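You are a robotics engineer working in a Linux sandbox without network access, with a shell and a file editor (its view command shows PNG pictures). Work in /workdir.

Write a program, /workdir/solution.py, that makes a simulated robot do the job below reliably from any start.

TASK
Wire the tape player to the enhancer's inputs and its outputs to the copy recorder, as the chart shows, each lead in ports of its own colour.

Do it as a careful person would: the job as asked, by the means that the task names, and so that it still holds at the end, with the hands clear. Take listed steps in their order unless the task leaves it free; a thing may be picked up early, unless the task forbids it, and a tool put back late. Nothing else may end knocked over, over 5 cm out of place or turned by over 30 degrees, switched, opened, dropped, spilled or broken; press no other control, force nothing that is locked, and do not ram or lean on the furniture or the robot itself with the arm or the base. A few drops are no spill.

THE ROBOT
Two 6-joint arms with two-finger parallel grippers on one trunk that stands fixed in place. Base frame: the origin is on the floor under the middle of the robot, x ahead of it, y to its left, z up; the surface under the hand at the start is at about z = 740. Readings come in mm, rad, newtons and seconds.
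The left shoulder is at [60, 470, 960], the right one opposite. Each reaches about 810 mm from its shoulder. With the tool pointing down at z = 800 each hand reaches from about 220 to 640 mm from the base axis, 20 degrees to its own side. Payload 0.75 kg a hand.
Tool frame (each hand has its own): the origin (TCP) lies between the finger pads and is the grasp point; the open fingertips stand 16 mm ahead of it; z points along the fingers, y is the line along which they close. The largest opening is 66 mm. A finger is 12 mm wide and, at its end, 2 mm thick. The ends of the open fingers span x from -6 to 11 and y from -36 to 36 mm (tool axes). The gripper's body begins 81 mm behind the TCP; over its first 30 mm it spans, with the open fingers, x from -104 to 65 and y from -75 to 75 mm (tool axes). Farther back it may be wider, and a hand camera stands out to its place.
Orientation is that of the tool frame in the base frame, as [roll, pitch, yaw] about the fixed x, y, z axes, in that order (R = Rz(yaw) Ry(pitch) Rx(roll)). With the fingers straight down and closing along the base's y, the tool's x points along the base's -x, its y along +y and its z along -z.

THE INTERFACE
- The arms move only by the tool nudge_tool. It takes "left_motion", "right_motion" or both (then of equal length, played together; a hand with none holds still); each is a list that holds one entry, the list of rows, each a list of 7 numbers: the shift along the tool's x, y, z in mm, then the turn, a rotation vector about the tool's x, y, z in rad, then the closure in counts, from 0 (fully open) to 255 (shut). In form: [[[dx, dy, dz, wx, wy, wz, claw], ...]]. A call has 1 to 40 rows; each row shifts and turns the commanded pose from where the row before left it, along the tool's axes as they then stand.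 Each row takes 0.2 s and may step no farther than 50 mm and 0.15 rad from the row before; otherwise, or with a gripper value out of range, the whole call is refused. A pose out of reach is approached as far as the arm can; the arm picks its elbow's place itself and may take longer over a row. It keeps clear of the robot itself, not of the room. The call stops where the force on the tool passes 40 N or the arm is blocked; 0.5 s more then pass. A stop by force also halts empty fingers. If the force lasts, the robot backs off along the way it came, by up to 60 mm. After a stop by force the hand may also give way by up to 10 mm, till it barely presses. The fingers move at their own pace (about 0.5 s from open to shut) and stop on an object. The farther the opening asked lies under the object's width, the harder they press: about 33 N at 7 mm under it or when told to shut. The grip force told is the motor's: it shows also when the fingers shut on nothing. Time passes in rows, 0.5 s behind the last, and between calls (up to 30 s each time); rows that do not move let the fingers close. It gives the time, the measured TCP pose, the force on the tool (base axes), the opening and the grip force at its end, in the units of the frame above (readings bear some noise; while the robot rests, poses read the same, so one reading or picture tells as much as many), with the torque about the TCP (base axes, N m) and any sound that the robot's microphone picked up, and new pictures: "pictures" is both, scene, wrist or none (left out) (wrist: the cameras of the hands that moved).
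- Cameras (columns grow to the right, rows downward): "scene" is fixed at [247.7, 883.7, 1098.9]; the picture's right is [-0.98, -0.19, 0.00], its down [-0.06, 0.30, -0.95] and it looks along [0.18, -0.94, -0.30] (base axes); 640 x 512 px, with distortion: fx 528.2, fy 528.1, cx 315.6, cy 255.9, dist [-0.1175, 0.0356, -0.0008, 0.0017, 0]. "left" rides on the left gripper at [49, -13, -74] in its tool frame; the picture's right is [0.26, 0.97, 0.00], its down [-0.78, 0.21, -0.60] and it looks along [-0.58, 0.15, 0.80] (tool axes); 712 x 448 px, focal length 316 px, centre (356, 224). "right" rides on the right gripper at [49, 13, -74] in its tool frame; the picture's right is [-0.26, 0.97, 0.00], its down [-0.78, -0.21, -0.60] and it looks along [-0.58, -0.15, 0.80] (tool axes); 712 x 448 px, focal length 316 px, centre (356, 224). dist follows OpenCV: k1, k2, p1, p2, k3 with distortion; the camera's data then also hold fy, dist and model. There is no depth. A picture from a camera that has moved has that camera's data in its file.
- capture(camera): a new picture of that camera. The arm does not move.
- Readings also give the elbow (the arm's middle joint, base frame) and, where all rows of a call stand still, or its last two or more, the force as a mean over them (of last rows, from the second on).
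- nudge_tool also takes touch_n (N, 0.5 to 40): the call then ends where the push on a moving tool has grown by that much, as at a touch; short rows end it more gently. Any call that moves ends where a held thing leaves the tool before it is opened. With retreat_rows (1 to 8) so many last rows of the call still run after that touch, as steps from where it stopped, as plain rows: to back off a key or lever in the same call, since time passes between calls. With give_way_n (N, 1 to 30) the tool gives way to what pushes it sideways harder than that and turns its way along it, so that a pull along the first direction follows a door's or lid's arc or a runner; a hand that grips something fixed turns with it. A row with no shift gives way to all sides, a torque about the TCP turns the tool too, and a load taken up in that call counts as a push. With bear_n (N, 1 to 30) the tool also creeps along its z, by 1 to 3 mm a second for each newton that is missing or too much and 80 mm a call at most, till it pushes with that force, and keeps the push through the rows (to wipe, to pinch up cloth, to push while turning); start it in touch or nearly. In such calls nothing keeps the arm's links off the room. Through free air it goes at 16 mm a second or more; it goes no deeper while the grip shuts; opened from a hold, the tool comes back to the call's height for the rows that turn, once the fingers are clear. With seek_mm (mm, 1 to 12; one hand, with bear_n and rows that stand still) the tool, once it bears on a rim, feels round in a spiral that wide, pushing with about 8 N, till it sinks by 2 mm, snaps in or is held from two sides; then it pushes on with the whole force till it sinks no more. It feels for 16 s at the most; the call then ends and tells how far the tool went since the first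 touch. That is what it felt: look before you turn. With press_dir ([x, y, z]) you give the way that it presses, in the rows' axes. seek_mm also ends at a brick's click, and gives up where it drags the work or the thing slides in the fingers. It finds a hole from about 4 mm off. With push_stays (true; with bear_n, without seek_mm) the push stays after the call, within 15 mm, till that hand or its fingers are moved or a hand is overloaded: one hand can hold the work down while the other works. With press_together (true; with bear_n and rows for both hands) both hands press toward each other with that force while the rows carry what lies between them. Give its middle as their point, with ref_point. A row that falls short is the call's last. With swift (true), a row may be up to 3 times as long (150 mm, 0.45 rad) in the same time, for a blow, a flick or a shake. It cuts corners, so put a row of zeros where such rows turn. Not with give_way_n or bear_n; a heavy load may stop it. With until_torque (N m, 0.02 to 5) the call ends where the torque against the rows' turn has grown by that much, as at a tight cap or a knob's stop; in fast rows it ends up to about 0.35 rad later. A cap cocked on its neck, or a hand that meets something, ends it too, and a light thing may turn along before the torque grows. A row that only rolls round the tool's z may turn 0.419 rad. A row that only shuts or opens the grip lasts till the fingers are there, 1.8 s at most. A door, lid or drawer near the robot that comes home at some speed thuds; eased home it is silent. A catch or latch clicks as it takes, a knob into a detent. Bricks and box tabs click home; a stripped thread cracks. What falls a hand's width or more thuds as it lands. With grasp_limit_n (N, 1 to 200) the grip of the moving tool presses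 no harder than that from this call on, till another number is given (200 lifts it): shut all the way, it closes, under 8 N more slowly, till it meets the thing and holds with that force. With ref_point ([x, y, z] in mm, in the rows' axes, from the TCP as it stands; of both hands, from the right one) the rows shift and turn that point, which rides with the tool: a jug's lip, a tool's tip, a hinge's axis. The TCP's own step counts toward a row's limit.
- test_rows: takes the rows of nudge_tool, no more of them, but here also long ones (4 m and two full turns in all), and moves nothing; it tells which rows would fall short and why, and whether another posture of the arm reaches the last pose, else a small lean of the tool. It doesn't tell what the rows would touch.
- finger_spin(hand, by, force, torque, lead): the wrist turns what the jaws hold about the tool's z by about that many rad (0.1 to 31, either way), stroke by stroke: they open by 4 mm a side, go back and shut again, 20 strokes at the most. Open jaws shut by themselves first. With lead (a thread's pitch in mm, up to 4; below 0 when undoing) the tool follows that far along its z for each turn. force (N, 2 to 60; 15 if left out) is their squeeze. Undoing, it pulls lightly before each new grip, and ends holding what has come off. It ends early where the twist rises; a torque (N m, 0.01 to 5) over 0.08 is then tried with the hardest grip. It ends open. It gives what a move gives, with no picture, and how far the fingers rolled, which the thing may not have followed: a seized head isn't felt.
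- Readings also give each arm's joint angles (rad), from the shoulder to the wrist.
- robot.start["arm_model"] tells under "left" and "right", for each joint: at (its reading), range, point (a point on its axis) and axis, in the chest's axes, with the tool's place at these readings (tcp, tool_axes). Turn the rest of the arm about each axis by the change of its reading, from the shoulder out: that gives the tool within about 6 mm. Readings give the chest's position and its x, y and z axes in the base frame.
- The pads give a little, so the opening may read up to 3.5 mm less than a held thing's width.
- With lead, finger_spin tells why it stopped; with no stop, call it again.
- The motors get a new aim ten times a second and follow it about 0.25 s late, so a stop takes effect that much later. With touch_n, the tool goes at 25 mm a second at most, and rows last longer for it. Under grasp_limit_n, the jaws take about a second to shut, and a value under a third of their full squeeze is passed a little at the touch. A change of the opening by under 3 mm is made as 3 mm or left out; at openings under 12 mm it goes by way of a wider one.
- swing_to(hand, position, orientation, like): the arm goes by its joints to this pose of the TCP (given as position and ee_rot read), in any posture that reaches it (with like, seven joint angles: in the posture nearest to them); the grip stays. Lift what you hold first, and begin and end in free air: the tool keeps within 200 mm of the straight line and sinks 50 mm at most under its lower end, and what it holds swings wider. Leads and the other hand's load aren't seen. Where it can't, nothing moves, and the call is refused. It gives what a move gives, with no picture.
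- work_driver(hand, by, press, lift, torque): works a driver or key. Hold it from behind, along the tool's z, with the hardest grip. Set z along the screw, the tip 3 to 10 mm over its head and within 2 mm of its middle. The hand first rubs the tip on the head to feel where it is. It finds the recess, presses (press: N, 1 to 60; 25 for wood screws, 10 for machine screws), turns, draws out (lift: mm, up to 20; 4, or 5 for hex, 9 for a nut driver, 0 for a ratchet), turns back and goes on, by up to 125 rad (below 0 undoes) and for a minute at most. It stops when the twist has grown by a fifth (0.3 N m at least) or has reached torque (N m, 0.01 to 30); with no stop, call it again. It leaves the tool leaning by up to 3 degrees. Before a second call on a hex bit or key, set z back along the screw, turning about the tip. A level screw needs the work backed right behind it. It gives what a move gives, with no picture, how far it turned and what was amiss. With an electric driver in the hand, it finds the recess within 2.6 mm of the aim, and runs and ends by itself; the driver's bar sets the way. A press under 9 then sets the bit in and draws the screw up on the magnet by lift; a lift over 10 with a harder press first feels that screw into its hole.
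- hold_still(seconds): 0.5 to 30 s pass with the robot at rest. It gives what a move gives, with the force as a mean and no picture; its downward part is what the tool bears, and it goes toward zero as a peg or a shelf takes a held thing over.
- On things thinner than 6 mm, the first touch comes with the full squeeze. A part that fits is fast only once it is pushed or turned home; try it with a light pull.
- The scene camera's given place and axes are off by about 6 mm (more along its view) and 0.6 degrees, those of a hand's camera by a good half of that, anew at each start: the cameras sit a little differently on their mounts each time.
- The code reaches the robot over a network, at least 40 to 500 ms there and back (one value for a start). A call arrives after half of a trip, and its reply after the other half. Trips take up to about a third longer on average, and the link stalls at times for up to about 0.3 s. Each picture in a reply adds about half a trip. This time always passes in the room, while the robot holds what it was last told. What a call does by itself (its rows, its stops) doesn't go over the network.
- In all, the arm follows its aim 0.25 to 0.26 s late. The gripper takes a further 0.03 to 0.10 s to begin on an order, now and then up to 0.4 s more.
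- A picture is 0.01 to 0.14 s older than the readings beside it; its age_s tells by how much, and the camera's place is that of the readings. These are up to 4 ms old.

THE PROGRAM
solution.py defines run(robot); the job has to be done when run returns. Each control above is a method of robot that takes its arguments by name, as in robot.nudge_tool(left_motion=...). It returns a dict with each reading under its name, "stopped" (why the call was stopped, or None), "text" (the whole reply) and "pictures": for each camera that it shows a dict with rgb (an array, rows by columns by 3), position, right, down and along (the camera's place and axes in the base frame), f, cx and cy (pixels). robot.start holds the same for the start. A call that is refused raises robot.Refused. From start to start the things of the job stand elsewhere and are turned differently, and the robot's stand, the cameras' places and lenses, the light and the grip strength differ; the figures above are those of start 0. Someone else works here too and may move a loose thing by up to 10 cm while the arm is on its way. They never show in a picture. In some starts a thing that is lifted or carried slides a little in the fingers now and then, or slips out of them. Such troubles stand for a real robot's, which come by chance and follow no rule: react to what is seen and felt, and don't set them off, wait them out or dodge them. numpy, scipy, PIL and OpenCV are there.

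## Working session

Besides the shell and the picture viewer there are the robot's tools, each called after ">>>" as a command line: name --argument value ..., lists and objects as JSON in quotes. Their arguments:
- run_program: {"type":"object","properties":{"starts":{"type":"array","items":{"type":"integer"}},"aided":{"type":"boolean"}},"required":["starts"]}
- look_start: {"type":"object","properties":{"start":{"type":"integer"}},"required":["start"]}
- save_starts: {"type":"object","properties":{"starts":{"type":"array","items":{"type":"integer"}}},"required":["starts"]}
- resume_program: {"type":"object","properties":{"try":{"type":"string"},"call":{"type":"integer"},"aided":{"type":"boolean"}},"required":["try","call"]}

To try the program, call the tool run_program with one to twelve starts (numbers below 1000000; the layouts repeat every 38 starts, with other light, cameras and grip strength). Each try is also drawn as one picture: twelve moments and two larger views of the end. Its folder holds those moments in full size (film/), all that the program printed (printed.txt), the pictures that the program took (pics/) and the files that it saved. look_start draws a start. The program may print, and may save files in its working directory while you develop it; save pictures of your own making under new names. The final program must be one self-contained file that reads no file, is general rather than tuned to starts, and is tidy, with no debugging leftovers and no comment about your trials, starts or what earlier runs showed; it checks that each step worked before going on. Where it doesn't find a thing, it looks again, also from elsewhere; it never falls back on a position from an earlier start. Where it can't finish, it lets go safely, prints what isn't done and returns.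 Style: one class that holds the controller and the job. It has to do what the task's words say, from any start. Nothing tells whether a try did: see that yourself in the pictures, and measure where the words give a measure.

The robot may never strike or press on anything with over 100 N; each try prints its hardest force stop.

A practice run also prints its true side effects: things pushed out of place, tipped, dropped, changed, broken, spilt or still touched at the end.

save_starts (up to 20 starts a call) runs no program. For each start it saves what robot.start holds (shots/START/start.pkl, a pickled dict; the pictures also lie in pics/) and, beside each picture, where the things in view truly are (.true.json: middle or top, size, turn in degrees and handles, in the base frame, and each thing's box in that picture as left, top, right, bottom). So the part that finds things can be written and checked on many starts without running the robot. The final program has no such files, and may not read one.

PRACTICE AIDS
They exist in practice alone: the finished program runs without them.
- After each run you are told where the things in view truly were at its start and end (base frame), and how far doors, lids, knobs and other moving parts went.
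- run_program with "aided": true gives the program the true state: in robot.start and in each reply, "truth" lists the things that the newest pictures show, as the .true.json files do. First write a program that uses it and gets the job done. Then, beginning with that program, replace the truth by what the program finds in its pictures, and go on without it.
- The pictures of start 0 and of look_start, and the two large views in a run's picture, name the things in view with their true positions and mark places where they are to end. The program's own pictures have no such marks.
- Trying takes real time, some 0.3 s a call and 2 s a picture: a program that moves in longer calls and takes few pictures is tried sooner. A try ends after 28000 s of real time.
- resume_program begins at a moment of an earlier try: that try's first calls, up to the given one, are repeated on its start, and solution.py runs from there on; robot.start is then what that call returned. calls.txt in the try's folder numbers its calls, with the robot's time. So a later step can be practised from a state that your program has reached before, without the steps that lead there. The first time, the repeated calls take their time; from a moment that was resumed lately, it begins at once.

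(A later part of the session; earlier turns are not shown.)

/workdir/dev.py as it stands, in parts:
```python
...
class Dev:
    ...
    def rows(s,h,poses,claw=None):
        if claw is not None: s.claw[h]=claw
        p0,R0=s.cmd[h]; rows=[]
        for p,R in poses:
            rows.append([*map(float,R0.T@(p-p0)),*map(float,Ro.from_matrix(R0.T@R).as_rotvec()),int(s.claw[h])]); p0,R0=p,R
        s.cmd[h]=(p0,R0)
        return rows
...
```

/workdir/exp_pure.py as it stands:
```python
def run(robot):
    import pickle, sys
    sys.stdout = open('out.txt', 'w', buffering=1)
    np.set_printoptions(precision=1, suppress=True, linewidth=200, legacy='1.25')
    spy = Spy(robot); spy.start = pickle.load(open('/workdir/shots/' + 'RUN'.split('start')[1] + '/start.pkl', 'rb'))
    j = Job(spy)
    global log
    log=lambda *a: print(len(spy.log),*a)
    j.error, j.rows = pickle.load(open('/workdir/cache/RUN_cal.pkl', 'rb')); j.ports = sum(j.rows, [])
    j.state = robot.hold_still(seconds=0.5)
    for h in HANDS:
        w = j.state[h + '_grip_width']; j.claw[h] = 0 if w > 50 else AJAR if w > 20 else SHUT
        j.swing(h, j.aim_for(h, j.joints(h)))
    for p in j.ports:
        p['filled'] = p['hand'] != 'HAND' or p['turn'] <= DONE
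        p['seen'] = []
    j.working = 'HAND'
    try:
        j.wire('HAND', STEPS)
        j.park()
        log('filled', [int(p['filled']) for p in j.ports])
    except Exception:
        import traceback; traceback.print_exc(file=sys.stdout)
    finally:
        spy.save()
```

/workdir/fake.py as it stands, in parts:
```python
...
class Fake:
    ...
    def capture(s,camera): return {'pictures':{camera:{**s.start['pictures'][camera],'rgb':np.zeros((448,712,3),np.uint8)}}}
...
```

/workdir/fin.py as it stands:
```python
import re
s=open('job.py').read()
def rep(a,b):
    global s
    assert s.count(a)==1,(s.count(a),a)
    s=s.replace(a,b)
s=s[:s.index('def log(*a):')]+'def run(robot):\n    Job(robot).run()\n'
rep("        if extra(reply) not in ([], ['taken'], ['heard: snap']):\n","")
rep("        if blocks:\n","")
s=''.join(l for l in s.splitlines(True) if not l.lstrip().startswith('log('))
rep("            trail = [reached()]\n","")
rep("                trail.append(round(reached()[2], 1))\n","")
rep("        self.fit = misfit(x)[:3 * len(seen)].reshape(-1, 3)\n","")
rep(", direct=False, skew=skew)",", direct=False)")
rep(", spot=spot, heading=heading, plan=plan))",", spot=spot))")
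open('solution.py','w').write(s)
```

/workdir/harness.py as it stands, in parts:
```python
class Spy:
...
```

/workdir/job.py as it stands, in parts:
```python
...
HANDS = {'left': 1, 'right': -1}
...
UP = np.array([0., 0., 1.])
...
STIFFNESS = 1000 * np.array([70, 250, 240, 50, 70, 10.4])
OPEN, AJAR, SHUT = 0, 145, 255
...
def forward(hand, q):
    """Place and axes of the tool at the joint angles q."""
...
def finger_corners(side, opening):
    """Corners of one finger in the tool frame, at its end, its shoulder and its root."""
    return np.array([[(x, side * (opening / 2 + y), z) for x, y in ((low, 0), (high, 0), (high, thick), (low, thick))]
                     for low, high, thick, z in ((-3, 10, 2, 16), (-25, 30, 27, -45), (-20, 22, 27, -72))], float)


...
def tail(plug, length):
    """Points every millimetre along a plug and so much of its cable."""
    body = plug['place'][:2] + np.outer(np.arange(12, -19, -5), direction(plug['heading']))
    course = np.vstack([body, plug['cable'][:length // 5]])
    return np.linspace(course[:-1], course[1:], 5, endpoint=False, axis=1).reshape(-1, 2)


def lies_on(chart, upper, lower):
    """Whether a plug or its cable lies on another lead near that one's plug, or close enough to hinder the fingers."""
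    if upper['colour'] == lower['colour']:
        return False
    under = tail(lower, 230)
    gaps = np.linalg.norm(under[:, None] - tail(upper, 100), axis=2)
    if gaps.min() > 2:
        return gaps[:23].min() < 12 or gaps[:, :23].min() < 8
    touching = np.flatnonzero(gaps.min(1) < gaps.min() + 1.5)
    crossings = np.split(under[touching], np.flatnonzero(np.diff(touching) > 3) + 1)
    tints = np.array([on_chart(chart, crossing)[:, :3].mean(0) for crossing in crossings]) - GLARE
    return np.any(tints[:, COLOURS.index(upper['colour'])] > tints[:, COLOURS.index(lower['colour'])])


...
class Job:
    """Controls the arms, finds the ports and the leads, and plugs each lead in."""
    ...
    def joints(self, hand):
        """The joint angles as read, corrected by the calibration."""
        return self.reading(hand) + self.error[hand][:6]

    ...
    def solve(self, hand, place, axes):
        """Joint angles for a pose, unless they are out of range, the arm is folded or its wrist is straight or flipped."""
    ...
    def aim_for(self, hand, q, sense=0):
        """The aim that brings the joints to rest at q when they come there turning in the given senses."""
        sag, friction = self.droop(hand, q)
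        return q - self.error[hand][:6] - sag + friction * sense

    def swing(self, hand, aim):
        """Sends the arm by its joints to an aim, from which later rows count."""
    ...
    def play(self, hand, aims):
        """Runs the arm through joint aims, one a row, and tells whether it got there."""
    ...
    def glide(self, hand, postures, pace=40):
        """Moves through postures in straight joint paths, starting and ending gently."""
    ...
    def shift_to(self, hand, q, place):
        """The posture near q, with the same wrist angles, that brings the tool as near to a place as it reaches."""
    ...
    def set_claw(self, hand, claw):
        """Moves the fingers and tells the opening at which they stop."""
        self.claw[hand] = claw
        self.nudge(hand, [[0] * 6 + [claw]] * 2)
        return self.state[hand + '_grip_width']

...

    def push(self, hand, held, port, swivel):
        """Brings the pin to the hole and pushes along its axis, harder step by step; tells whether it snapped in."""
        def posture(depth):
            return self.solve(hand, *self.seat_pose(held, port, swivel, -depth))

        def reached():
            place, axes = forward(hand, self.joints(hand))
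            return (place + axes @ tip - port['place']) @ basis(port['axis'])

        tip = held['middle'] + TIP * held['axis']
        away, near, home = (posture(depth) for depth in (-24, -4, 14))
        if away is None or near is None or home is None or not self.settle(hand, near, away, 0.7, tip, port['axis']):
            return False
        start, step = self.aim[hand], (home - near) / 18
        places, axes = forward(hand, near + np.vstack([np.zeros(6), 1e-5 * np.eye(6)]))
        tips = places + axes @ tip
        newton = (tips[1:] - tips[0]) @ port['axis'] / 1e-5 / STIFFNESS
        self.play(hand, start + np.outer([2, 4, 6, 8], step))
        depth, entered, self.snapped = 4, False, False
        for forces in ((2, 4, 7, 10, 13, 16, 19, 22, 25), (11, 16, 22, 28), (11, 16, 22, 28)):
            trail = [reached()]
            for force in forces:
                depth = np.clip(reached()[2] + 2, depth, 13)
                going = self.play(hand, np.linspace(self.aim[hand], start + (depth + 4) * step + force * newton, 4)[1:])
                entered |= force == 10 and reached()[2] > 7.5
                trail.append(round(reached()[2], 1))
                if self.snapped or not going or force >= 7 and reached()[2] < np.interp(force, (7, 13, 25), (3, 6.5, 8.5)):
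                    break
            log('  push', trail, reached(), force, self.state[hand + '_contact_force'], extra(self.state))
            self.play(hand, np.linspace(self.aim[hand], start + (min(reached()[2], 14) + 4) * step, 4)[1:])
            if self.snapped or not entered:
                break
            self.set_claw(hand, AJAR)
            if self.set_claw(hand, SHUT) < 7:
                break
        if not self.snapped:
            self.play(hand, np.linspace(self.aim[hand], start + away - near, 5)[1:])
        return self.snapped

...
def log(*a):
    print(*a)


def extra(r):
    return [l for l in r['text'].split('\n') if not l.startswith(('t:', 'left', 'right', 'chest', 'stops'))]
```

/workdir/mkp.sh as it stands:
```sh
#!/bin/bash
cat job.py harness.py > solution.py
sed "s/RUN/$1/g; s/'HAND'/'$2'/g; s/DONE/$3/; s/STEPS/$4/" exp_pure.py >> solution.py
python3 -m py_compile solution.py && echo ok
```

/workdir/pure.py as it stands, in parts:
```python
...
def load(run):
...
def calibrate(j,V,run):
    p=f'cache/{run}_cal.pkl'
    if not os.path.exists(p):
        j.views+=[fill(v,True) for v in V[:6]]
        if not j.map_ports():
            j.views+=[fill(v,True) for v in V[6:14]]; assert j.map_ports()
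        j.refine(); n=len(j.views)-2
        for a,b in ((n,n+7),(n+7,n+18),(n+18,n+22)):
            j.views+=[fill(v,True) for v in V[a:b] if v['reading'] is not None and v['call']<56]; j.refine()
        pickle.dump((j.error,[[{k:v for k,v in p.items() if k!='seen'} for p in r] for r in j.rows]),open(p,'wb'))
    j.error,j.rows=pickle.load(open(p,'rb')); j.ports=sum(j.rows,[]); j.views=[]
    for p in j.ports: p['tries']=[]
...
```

View /workdir/v/b.png

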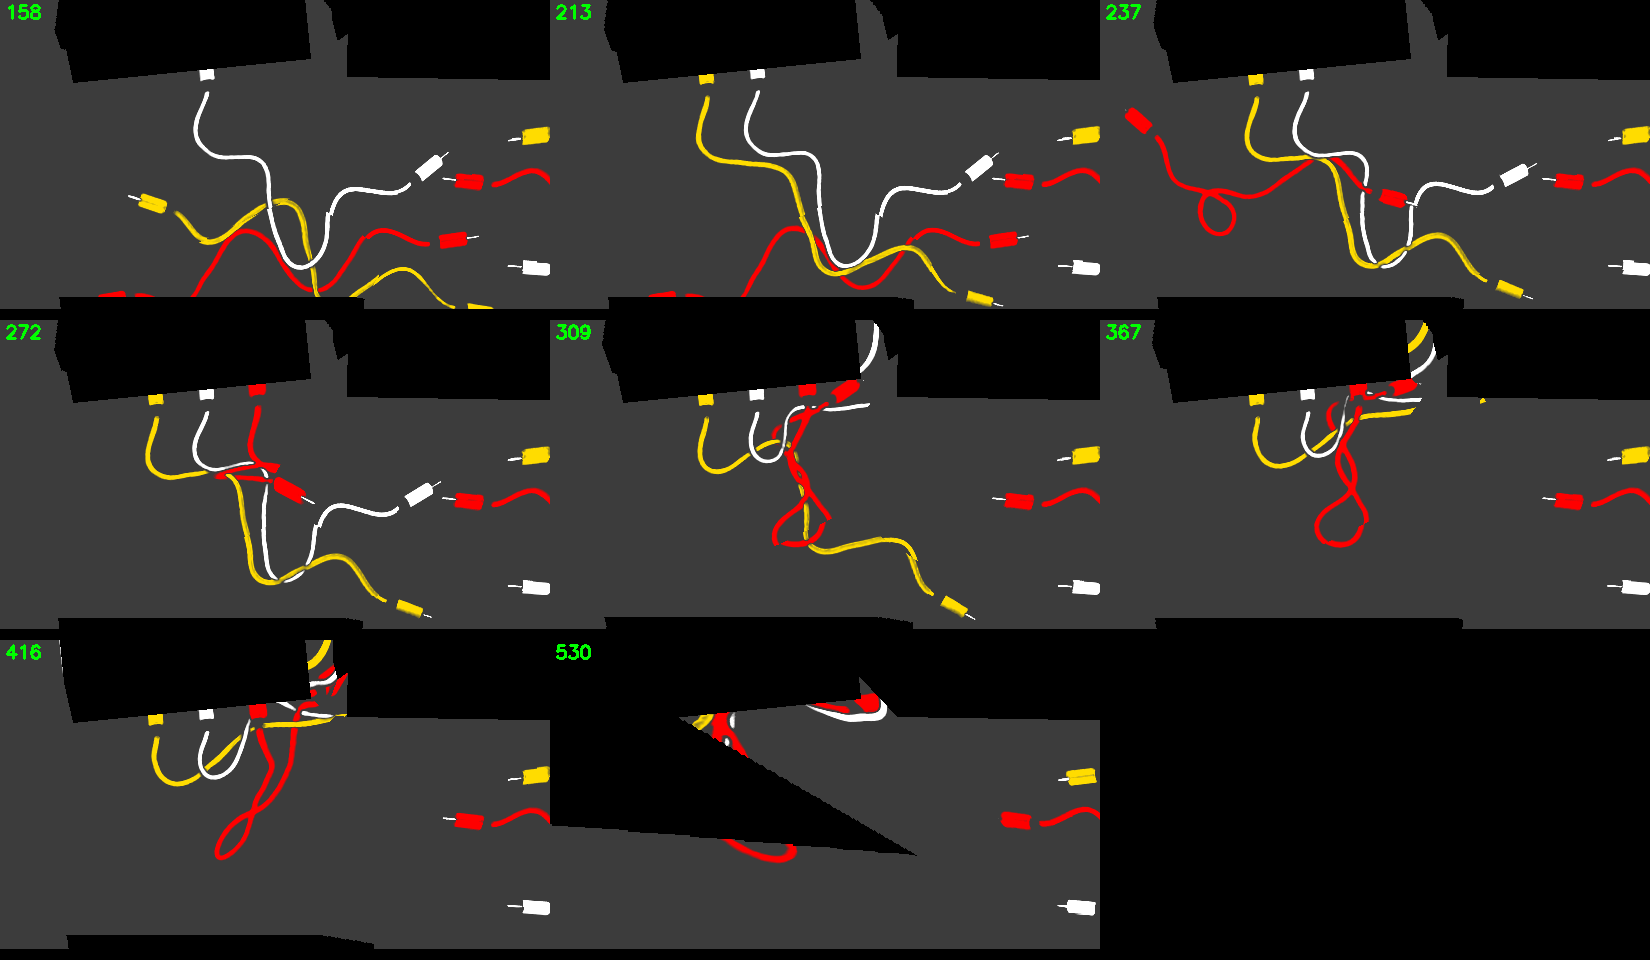

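```bash
cd /workdir; cat > ed39.py <<'E'
s=open('job.py').read()
def rep(a,b):
    global s
    assert s.count(a)==1,a
    s=s.replace(a,b)
rep('''def lies_on(chart, upper, lower):
    """Whether a plug or its cable lies on another lead near that one's plug, or close enough to hinder the fingers."""
    if upper['colour'] == lower['colour']:
        return False
    under = tail(lower, 230)
''','''def lies_on(chart, upper, lower):
    """Whether a plug or its cable lies on the part of another lead that will be lifted, or hinders the fingers there."""
    if upper['colour'] == lower['colour']:
        return False
    under = tail(lower, 320 if lower['port']['turn'] else 230)
''')
rep('''    def push(self, hand, held, port, swivel):
''','''    def finger_room(self, hand, port):
        """How far the fingers are from the face in which a port sits."""
        place, axes = forward(hand, self.joints(hand))
        corners = np.vstack([finger_corners(side, 12).reshape(-1, 3) for side in (-1, 1)])
        return ((port['place'] - place - corners @ axes.T) @ port['axis']).min()

    def back_off(self, hand, port):
        """Draws the open fingers a little way back along a plug in its port, and tells how far they went."""
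        place = forward(hand, self.joints(hand))[0]
        self.glide(hand, [self.shift_to(hand, self.joints(hand), place - 5 * port['axis'])], 12)
        return (place - forward(hand, self.joints(hand))[0]) @ port['axis']

    def push(self, hand, held, port, swivel):
''')
rep('''        """Brings the pin to the hole and pushes along its axis, harder step by step; tells whether it snapped in."""
''','''        """Brings the pin to the hole and pushes along its axis, harder step by step; tells whether it snapped in.

        If the plug sticks, or the fingers meet the device before it is right home, it is gripped anew and pushed on.
        """
''')
rep("depth, entered, self.snapped = 4, False, False","depth, slid, entered, self.snapped = 4, 0, False, False")
rep('''                if self.snapped or not going or force >= 7 and reached()[2] < np.interp(force, (7, 13, 25), (3, 6.5, 8.5)):
                    break
''','''                stuck = force >= 7 and reached()[2] < np.interp(force, (7, 13, 25), (3, 6.5, 8.5))
                if stuck or not going or self.snapped and force > forces[0]:
                    break
            cramped = not slid and self.finger_room(hand, port) < 2
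''')
rep('''            if self.snapped or not entered:
                break
            self.set_claw(hand, AJAR)
''','''            if not (cramped if self.snapped else entered):
                break
            self.set_claw(hand, AJAR)
            if cramped:
                slid = self.back_off(hand, port)
                log('  slid', slid)
                tip, start = tip + slid * held['axis'], start - slid * step
''')
open('job.py','w').write(s)
E
python3 ed39.py; cat > t41.py <<'E'
from pure import *
import job
new=0;tot=0
for p in sorted(glob.glob('cache/0[4-5]*_start*[0-9].pkl')):
    run=p[6:-4]
    try: O=pickle.load(open(p,'rb')); err,rows=pickle.load(open(f'cache/{run}_cal.pkl','rb'))
    except Exception: continue
    for o in O:
        side=HANDS[o['hand']]; mid=(rows[1][2]['place'][1]+rows[2][0]['place'][1])/2
        P=[q for q in o['plugs'] if q['side']>-20]
        if not 1<len(P)<=3 or len({q['colour'] for q in P})<len(P): continue
        f=f"cache/{run}_{o['call']}.npz"
        if not os.path.exists(f): continue
        ch=np.load(f)['c'].astype(np.float32)/255; tot+=1
        order=[q['colour'] for q in (rows[1] if side>0 else rows[2][::-1])]
        low=min(P,key=lambda q:order.index(q['colour']))
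        for up in P:
            a=lies_on(ch,up,dict(low,port=dict(turn=0))); b=lies_on(ch,up,dict(low,port=dict(turn=1)))
            if a!=b: print(run,o['call'],up['colour'],'on',low['colour'],a,b); new+=1
print(new,tot)
E
timeout 200 python3 t41.py
cat job.py harness.py > solution.py; cat >> solution.py <<'E'
def run(robot):
    import pickle, sys
    np.set_printoptions(precision=1, suppress=True, linewidth=200, legacy='1.25')
    now = robot.start
    spy = Spy(robot); spy.start = pickle.load(open('/workdir/shots/154/start.pkl', 'rb'))
    j = Job(spy); hand='left'
    j.error, j.rows = pickle.load(open('/workdir/cache/057_start154_cal.pkl', 'rb')); j.ports = sum(j.rows, [])
    port = j.rows[1][1]
    j.state = now; j.claw[hand] = SHUT
    q = j.joints(hand)
    places, axes = forward(hand, q + np.vstack([np.zeros(6), 1e-5 * np.eye(6)]))
    newton = (places[1:] - places[0]) @ -UP / 1e-5 / STIFFNESS
    step = (j.solve(hand, places[0] - UP, axes[0]) - q)
    def tell(tag):
        r = robot.capture(camera='left')
        print(tag, extra(j.state), round(j.finger_room(hand, port), 1), j.state['left_grip_width'], j.state['left_contact_force'], j.state['left_position'], [t['centre'] for t in r.get('truth', []) if 'yellow plug' in str(t)][1:2])
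    base = j.aim_for(hand, q, np.sign(step))
    j.swing(hand, base)
    tell('relaxed')
    j.set_claw(hand, AJAR)
    slid = j.back_off(hand, port); print(slid)
    j.set_claw(hand, SHUT)
    tell('regripped')
    for force in (11, 16):
        j.play(hand, np.linspace(j.aim[hand], base - slid * step + force * newton, 4)[1:])
        tell('push')
    j.play(hand, np.linspace(j.aim[hand], base - (slid - 1) * step, 4)[1:])
    j.set_claw(hand, AJAR)
    tell('open')
E
python3 -m py_compile solution.py
```

```text
057_start157 272 red on white False True
057_start157 309 red on yellow False True
057_start157 321 red on yellow False True
057_start157 333 red on yellow False True
4 126
```

>>> resume_program --try "057_start154" --call 347 --aided true

```text
start 154: the program ran to its end; ended at 605 s after 13 calls; force stops 0; side effects: none; picture: runs/060_start154/film.png
truly, at the start (base frame, mm): red lead middle [286.0, 350.0, 742.0]; red plug middle [276.0, 523.0, 746.0], turned 168.0 degrees; red plug middle [282.0, 175.0, 746.0], turned 169.0 degrees; yellow lead middle [408.0, 286.0, 744.0]; yellow plug middle [357.0, 451.0, 746.0], turned -167.0 degrees; yellow plug middle [443.0, 114.0, 746.0], turned 178.0 degrees; white lead middle [470.0, 356.0, 743.0]; white plug middle [464.0, 528.0, 746.0], turned 158.0 degrees; white plug middle [459.0, 180.0, 746.0], turned 172.0 degrees; white lead middle [302.0, -145.0, 742.0]; white plug middle [286.0, 29.0, 746.0], turned 15.0 degrees; white plug middle [303.0, -319.0, 746.0], turned 15.0 degrees; red lead middle [342.0, -89.0, 745.0]; red plug middle [239.0, 74.0, 746.0], turned 27.0 degrees; red plug middle [351.0, -256.0, 746.0], turned 21.0 degrees; yellow lead middle [372.0,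 -95.0, 742.0]
truly, at the end (base frame, mm): red lead middle [328.0, 283.0, 754.0]; red plug middle [477.0, 313.0, 790.0], turned 90.0 degrees; red plug middle [272.0, 161.0, 747.0], turned -174.0 degrees; yellow lead middle [472.0, 276.0, 803.0]; yellow plug middle [475.0, 403.0, 790.0], turned 92.0 degrees; yellow plug middle [548.0, 139.0, 801.0], turned -36.0 degrees; white lead middle [486.0, 276.0, 802.0]; white plug middle [477.0, 358.0, 790.0], turned 92.0 degrees; white plug middle [546.0, 184.0, 801.0], turned 179.0 degrees; white lead middle [302.0, -145.0, 742.0]; white plug middle [286.0, 29.0, 746.0], turned 15.0 degrees; white plug middle [303.0, -319.0, 746.0], turned 15.0 degrees; red lead middle [342.0, -89.0, 745.0]; red plug middle [239.0, 74.0, 746.0], turned 27.0 degrees; red plug middle [351.0, -256.0, 746.0], turned 21.0 degrees; yellow lead middle [372.0, -95.0, 742.0]
relaxed [] -0.3 11.7 [-8.9, 7.2, 4.1] [539.5, 140.2, 804.1] [[547.0, 139.0, 803.0]]
3.7285058481688793
regripped [] 3.8 11.7 [5.8, -4.5, 0.0] [539.2, 140.3, 808.4] [[548.0, 139.0, 802.0]]
push [] 2.8 11.7 [-8.9, 5.4, 16.7] [539.6, 140.2, 806.7] [[548.0, 139.0, 801.0]]
push [] 2.1 11.7 [-8.4, 7.7, 21.2] [539.7, 140.1, 806.7] [[548.0, 139.0, 801.0]]
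open [] 2.3 28.6 [0.8, -0.7, -0.8] [539.5, 140.3, 806.9] [[548.0, 139.0, 801.0]]
```

```bash
cd /workdir; ./mkp.sh 057_start157 left 0 8
```

```text
ok
```

>>> resume_program --try "057_start157" --call 270

```text
start 157: the program ran to its end; ended at 840 s after 161 calls; force stops 0; side effects: none; picture: runs/061_start157/film.png
truly, at the start (base frame, mm): red lead middle [237.0, 218.0, 742.0]; red plug middle [202.0, 388.0, 746.0], turned 176.0 degrees; red plug middle [260.0, 45.0, 746.0], turned 175.0 degrees; yellow lead middle [246.0, 187.0, 743.0]; yellow plug middle [296.0, 351.0, 746.0], turned 152.0 degrees; yellow plug middle [189.0, 20.0, 746.0], turned 47.0 degrees; white lead middle [344.0, 275.0, 742.0]; white plug middle [302.0, 443.0, 746.0], turned 172.0 degrees; white plug middle [369.0, 101.0, 746.0], turned -178.0 degrees; white lead middle [224.0, -207.0, 742.0]; white plug middle [232.0, -32.0, 746.0], turned 9.0 degrees; white plug middle [204.0, -379.0, 746.0], turned 8.0 degrees; red lead middle [304.0, -141.0, 742.0]; red plug middle [319.0, 33.0, 746.0], turned 6.0 degrees; red plug middle [275.0, -313.0, 746.0], turned 2.0 degrees; yellow lead middle [389.0, -206.0, 742.0]
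truly, at the end (base frame, mm): red lead middle [333.0, 140.0, 764.0]; red plug middle [422.0, 230.0, 790.0], turned -71.0 degrees; red plug middle [340.0, 56.0, 747.0], turned 8.0 degrees; yellow lead middle [313.0, 161.0, 761.0]; yellow plug middle [403.0, 318.0, 790.0], turned 104.0 degrees; yellow plug middle [258.0, -25.0, 749.0], turned -56.0 degrees; white lead middle [321.0, 158.0, 764.0]; white plug middle [414.0, 274.0, 790.0], turned 103.0 degrees; white plug middle [288.0, 1.0, 750.0], turned -168.0 degrees; white lead middle [224.0, -207.0, 742.0]; white plug middle [232.0, -32.0, 746.0], turned 9.0 degrees; white plug middle [204.0, -379.0, 746.0], turned 8.0 degrees; red lead middle [302.0, -145.0, 742.0]; red plug middle [319.0, 26.0, 746.0], turned 2.0 degrees; red plug middle [275.0, -313.0, 746.0], turned 5.0 degrees; yellow lead middle [389.0, -206.0, 742.0]
```

```bash
cd /workdir; d=$(ls -d runs/*_start157 | tail -1); grep -v "settle\|dodge" $d/out.txt | cut -c1-230
```

```text
4   check 3 1 [(0, 1), (0, 1), (0, 1)]
12 plugs 7 w(324,81,303;78,228;0.00) w(231,-34,86;78,-195;0.00) r(317,32,82;81,-129;0.00) w(204,-382,268;80,-215;0.00) y(363,-34,95;44,-187;0.00) r(275,-312,267;81,-152;0.00) y(211,91,249;78,248;0.00) r(327,209,249;12,364;0.00)
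12 blocks [('red', array([327.9, 209.7, 746.5]), 'white', array([324.7,  81.5, 746.5]))]
12 plan left red enh [327.9 209.7 746.5] 8.4 behind 0 20 0 shift
14  near 8 [(array([ 0.3, -0.1,  0. ]), 3, 1.11, 0.17)]
14   grasp 8.5 roll 0 skew 0 [ 0.6  0.5  2.1  0.7  0.6 -1.9]
20   down -1.0 [-0.2, 1.1, 6.5]
22   shut [-1.9, 0.1, 3.9] width 11.6 at -1.5
24  spot 2.7 ('left', 8.1) [280.   33.  746.5] -108 -109 12
25     ! ['stopped in row 14 (left hand): the arm was blocked; the commanded pose is now the measured one']
26     ! ['stopped in row 10 (left hand): the arm was blocked; the commanded pose is now the measured one']
28     ! ['stopped in row 8 (left hand): the arm was blocked; the commanded pose is now the measured one']
30   check 9 1 [(0, 1), (0, 1), (0, 1)]
38 plugs 13 w(325,78,305;78,208;0.00) w(230,-35,88;79,-193;0.00) r(317,30,82;32,-126;0.00) y(414,309,11;64,202;0.00) y(278,89,212;80,192;0.00) r(275,-312,266;21,-153;0.00) w(205,-382,268;80,-215;0.00) y(362,-35,97;13,-188;0.00)
38 plan left yellow enh [414.9 309.7 746.5] 33.0 behind 0 40 0 shift
40  near 14 []
42   check 15 1 [(0, 1), (0, 1), (0, 1)]
50 plugs 19 y(413,308,10;26,180;0.00) y(272,60,223;36,143;0.00) r(317,31,79;81,-128;0.00) w(231,-34,86;79,-196;0.00) y(362,-34,94;44,-187;0.00) r(274,-312,267;81,-151;0.00) w(204,-382,267;80,-215;0.00) w(317,70,311;81,212;0.02) r(
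50 plan left yellow enh [413.9 308.3 746.5] 26.0 behind 68 15 0 shift
52  near cable 20 []
54   check 21 1 [(0, 1), (0, 1), (0, 1)]
62 plugs 25 y(413,308,10;26,180;0.00) y(272,59,224;36,143;0.00) w(231,-35,88;78,-195;0.00) r(317,31,82;81,-129;0.00) w(202,-380,268;80,-213;0.00) w(315,71,312;81,213;0.01) r(337,67,272;38,239;0.13) r(273,-311,266;81,-152;0.00) y(3
62 plan left yellow enh [413.7 308.6 746.5] 17.2 behind 0 40 0 shift
64  near 26 []
66   check 27 1 [(0, 1), (0, 1), (0, 1)]
74 plugs 31 y(271,60,222;36,142;0.00) y(413,308,10;27,179;0.00) w(231,-33,85;79,-194;0.00) r(317,32,79;81,-128;0.00) r(338,67,274;39,240;0.13) w(204,-381,267;80,-215;0.00) w(317,70,312;81,214;0.02) y(362,-34,93;45,-187;0.00) r(275
74 plan left white enh [317.1  70.6 746.5] 11.7 behind 0 37 0 direct
76  near 32 [(array([-1. , -1.8,  0. ]), -3, 1.22, 0.02)]
76   grasp 5.5 roll 0 skew 20 [ 1.2  0.6  2.  -1.6  0.4  2.2]
81   down -0.5 [-3.0, 4.8, 6.4]
83   shut [-1.8, 4.1, 2.3] width 11.6 at -0.5
86   inspect 33 [ 3.6 -1.3 10.9] [ 0.4 37.2] 0.73 11.6
86  seating (7.0, 0)
88   inspect 34 [ 3.5 -1.  11. ] [ 1.1 36.9] 0.71 11.6
88   hole None
88  seating (7.8, 0)
90   inspect 35 [ 4.  -1.3 10.2] [ 1.2 37.5] 0.73 11.6
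90   hole None
98   push [array([-2.6, -1.4, -0.7]), -1.0, -0.7, -0.5] [-3.3 -1.4 -0.5] 7 [-8.9, 8.4, 15.7] []
100  seating (7.6, 0)
102   inspect 36 [ 5.  -1.5  8.5] [ 1.1 37. ] 0.68 11.6
102   hole None
102  seating (7.1, 0)
104   inspect 37 [ 4.9 -1.6  8.6] [ 1.1 37.2] 0.68 11.6
104   hole None
104  spot -0.4 ('left', 7.8) [280.    3.  746.5] -108 -107 5
110   check 38 1 [(0, 1), (0, 1), (0, 1)]
118 plugs 42 y(414,308,11;81,153;0.00) y(285,-18,293;77,130;0.00) w(231,-34,86;79,-196;0.00) r(338,58,281;37,141;0.00) r(317,24,77;81,-131;0.00) y(362,-34,95;46,-187;0.00) r(274,-312,267;81,-153;0.00) w(203,-381,268;80,-216;0.00) 
118 plan left white enh [424.6 259.  746.5] 36.9 behind 0 42 0 direct
120  near 43 []
122   check 44 1 [(0, 1), (0, 1), (0, 1)]
130 plugs 48 y(413,308,10;78,153;0.00) y(285,-17,293;77,130;0.00) w(231,-34,86;79,-195;0.00) r(339,58,281;42,227;0.00) r(318,25,75;79,-133;0.00) w(205,-383,268;80,-217;0.00) y(363,-34,93;45,-186;0.00) w(423,259,10;81,181;0.00) w(2
130 plan left white enh [423.1 259.9 746.5] 31.3 behind 0 42 0 direct
132  near 49 []
134   check 50 1 [(0, 1), (0, 1), (0, 1)]
142 plugs 54 y(413,308,11;78,153;0.00) y(286,-19,291;77,129;0.00) r(318,24,76;81,-132;0.00) y(363,-35,94;46,-189;0.00) r(339,58,280;42,225;0.00) r(274,-312,268;81,-153;0.00) w(231,-34,85;78,-196;0.00) w(203,-382,268;80,-216;0.00) 
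142 plan left white enh [271.6  15.8 746.5] -14.0 behind 48 0 0 shift
144  near cable 55 [(array([-14.5,  -4.2,   0. ]), 362, -15), (array([-5.5,  4.8,  0. ]), 362, -7), (array([ 0.5, 12.8,  0. ]), 372, -13), (array([ 6.5, 23.8,  0. ]), 372, -41)]
144   grasp 9.2 roll 0 skew 0 [ 1.1  0.7  1.5 -0.   0.9 -1.2]
149   down -0.8 [-0.8, 1.0, 9.6]
151   shut [-4.5, 3.8, 8.1] width 0.0 at -0.8
154   shut [2.3, -3.2, 1.0] width 2.4 at 24.2
155  spot 1.4 ('left', 7.4) [280.   18.  746.5] -126 -119 10
160 filled [1, 1, 1, 0, 0, 0, 1, 1, 1, 1, 1, 1]
```

```bash
cd /workdir; python3 - <<'E'
s=open('job.py').read()
a='''    """Whether a plug or its cable lies on the part of another lead that will be lifted, or hinders the fingers there."""'''
b='''    """Whether a plug or its cable lies on another lead near that one's plug, or close enough to hinder the fingers."""'''
assert a in s; s=s.replace(a,b)
a="tail(lower, 320 if lower['port']['turn'] else 230)"; assert a in s; s=s.replace(a,"tail(lower, 230)")
open('job.py','w').write(s)
E
python3 fin.py; python3 -m py_compile solution.py; awk 'length>126' solution.py; diff old/final_v38.py solution.py; grep -n "log(\|extra(\|trail" solution.py; cp job.py old/job_v39.py; cp solution.py old/final_v39.py
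```

```text
965a966,977
>     def finger_room(self, hand, port):
>         """How far the fingers are from the face in which a port sits."""
>         place, axes = forward(hand, self.joints(hand))
>         corners = np.vstack([finger_corners(side, 12).reshape(-1, 3) for side in (-1, 1)])
>         return ((port['place'] - place - corners @ axes.T) @ port['axis']).min()
> 
>     def back_off(self, hand, port):
>         """Draws the open fingers a little way back along a plug in its port, and tells how far they went."""
>         place = forward(hand, self.joints(hand))[0]
>         self.glide(hand, [self.shift_to(hand, self.joints(hand), place - 5 * port['axis'])], 12)
>         return (place - forward(hand, self.joints(hand))[0]) @ port['axis']
> 
967c979,982
<         """Brings the pin to the hole and pushes along its axis, harder step by step; tells whether it snapped in."""
---
>         """Brings the pin to the hole and pushes along its axis, harder step by step; tells whether it snapped in.
> 
>         If the plug sticks, or the fingers meet the device before it is right home, it is gripped anew and pushed on.
>         """
984c999
<         depth, entered, self.snapped = 4, False, False
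---
>         depth, slid, entered, self.snapped = 4, 0, False, False
990c1005,1006
<                 if self.snapped or not going or force >= 7 and reached()[2] < np.interp(force, (7, 13, 25), (3, 6.5, 8.5)):
---
>                 stuck = force >= 7 and reached()[2] < np.interp(force, (7, 13, 25), (3, 6.5, 8.5))
>                 if stuck or not going or self.snapped and force > forces[0]:
991a1008
>             cramped = not slid and self.finger_room(hand, port) < 2
993c1010
<             if self.snapped or not entered:
---
>             if not (cramped if self.snapped else entered):
995a1013,1015
>             if cramped:
>                 slid = self.back_off(hand, port)
>                 tip, start = tip + slid * held['axis'], start - slid * step
684:            size = np.log(np.linalg.norm(local, axis=1) / distances) / 0.05
785:            logs = np.log(sample(image, pixels))
```

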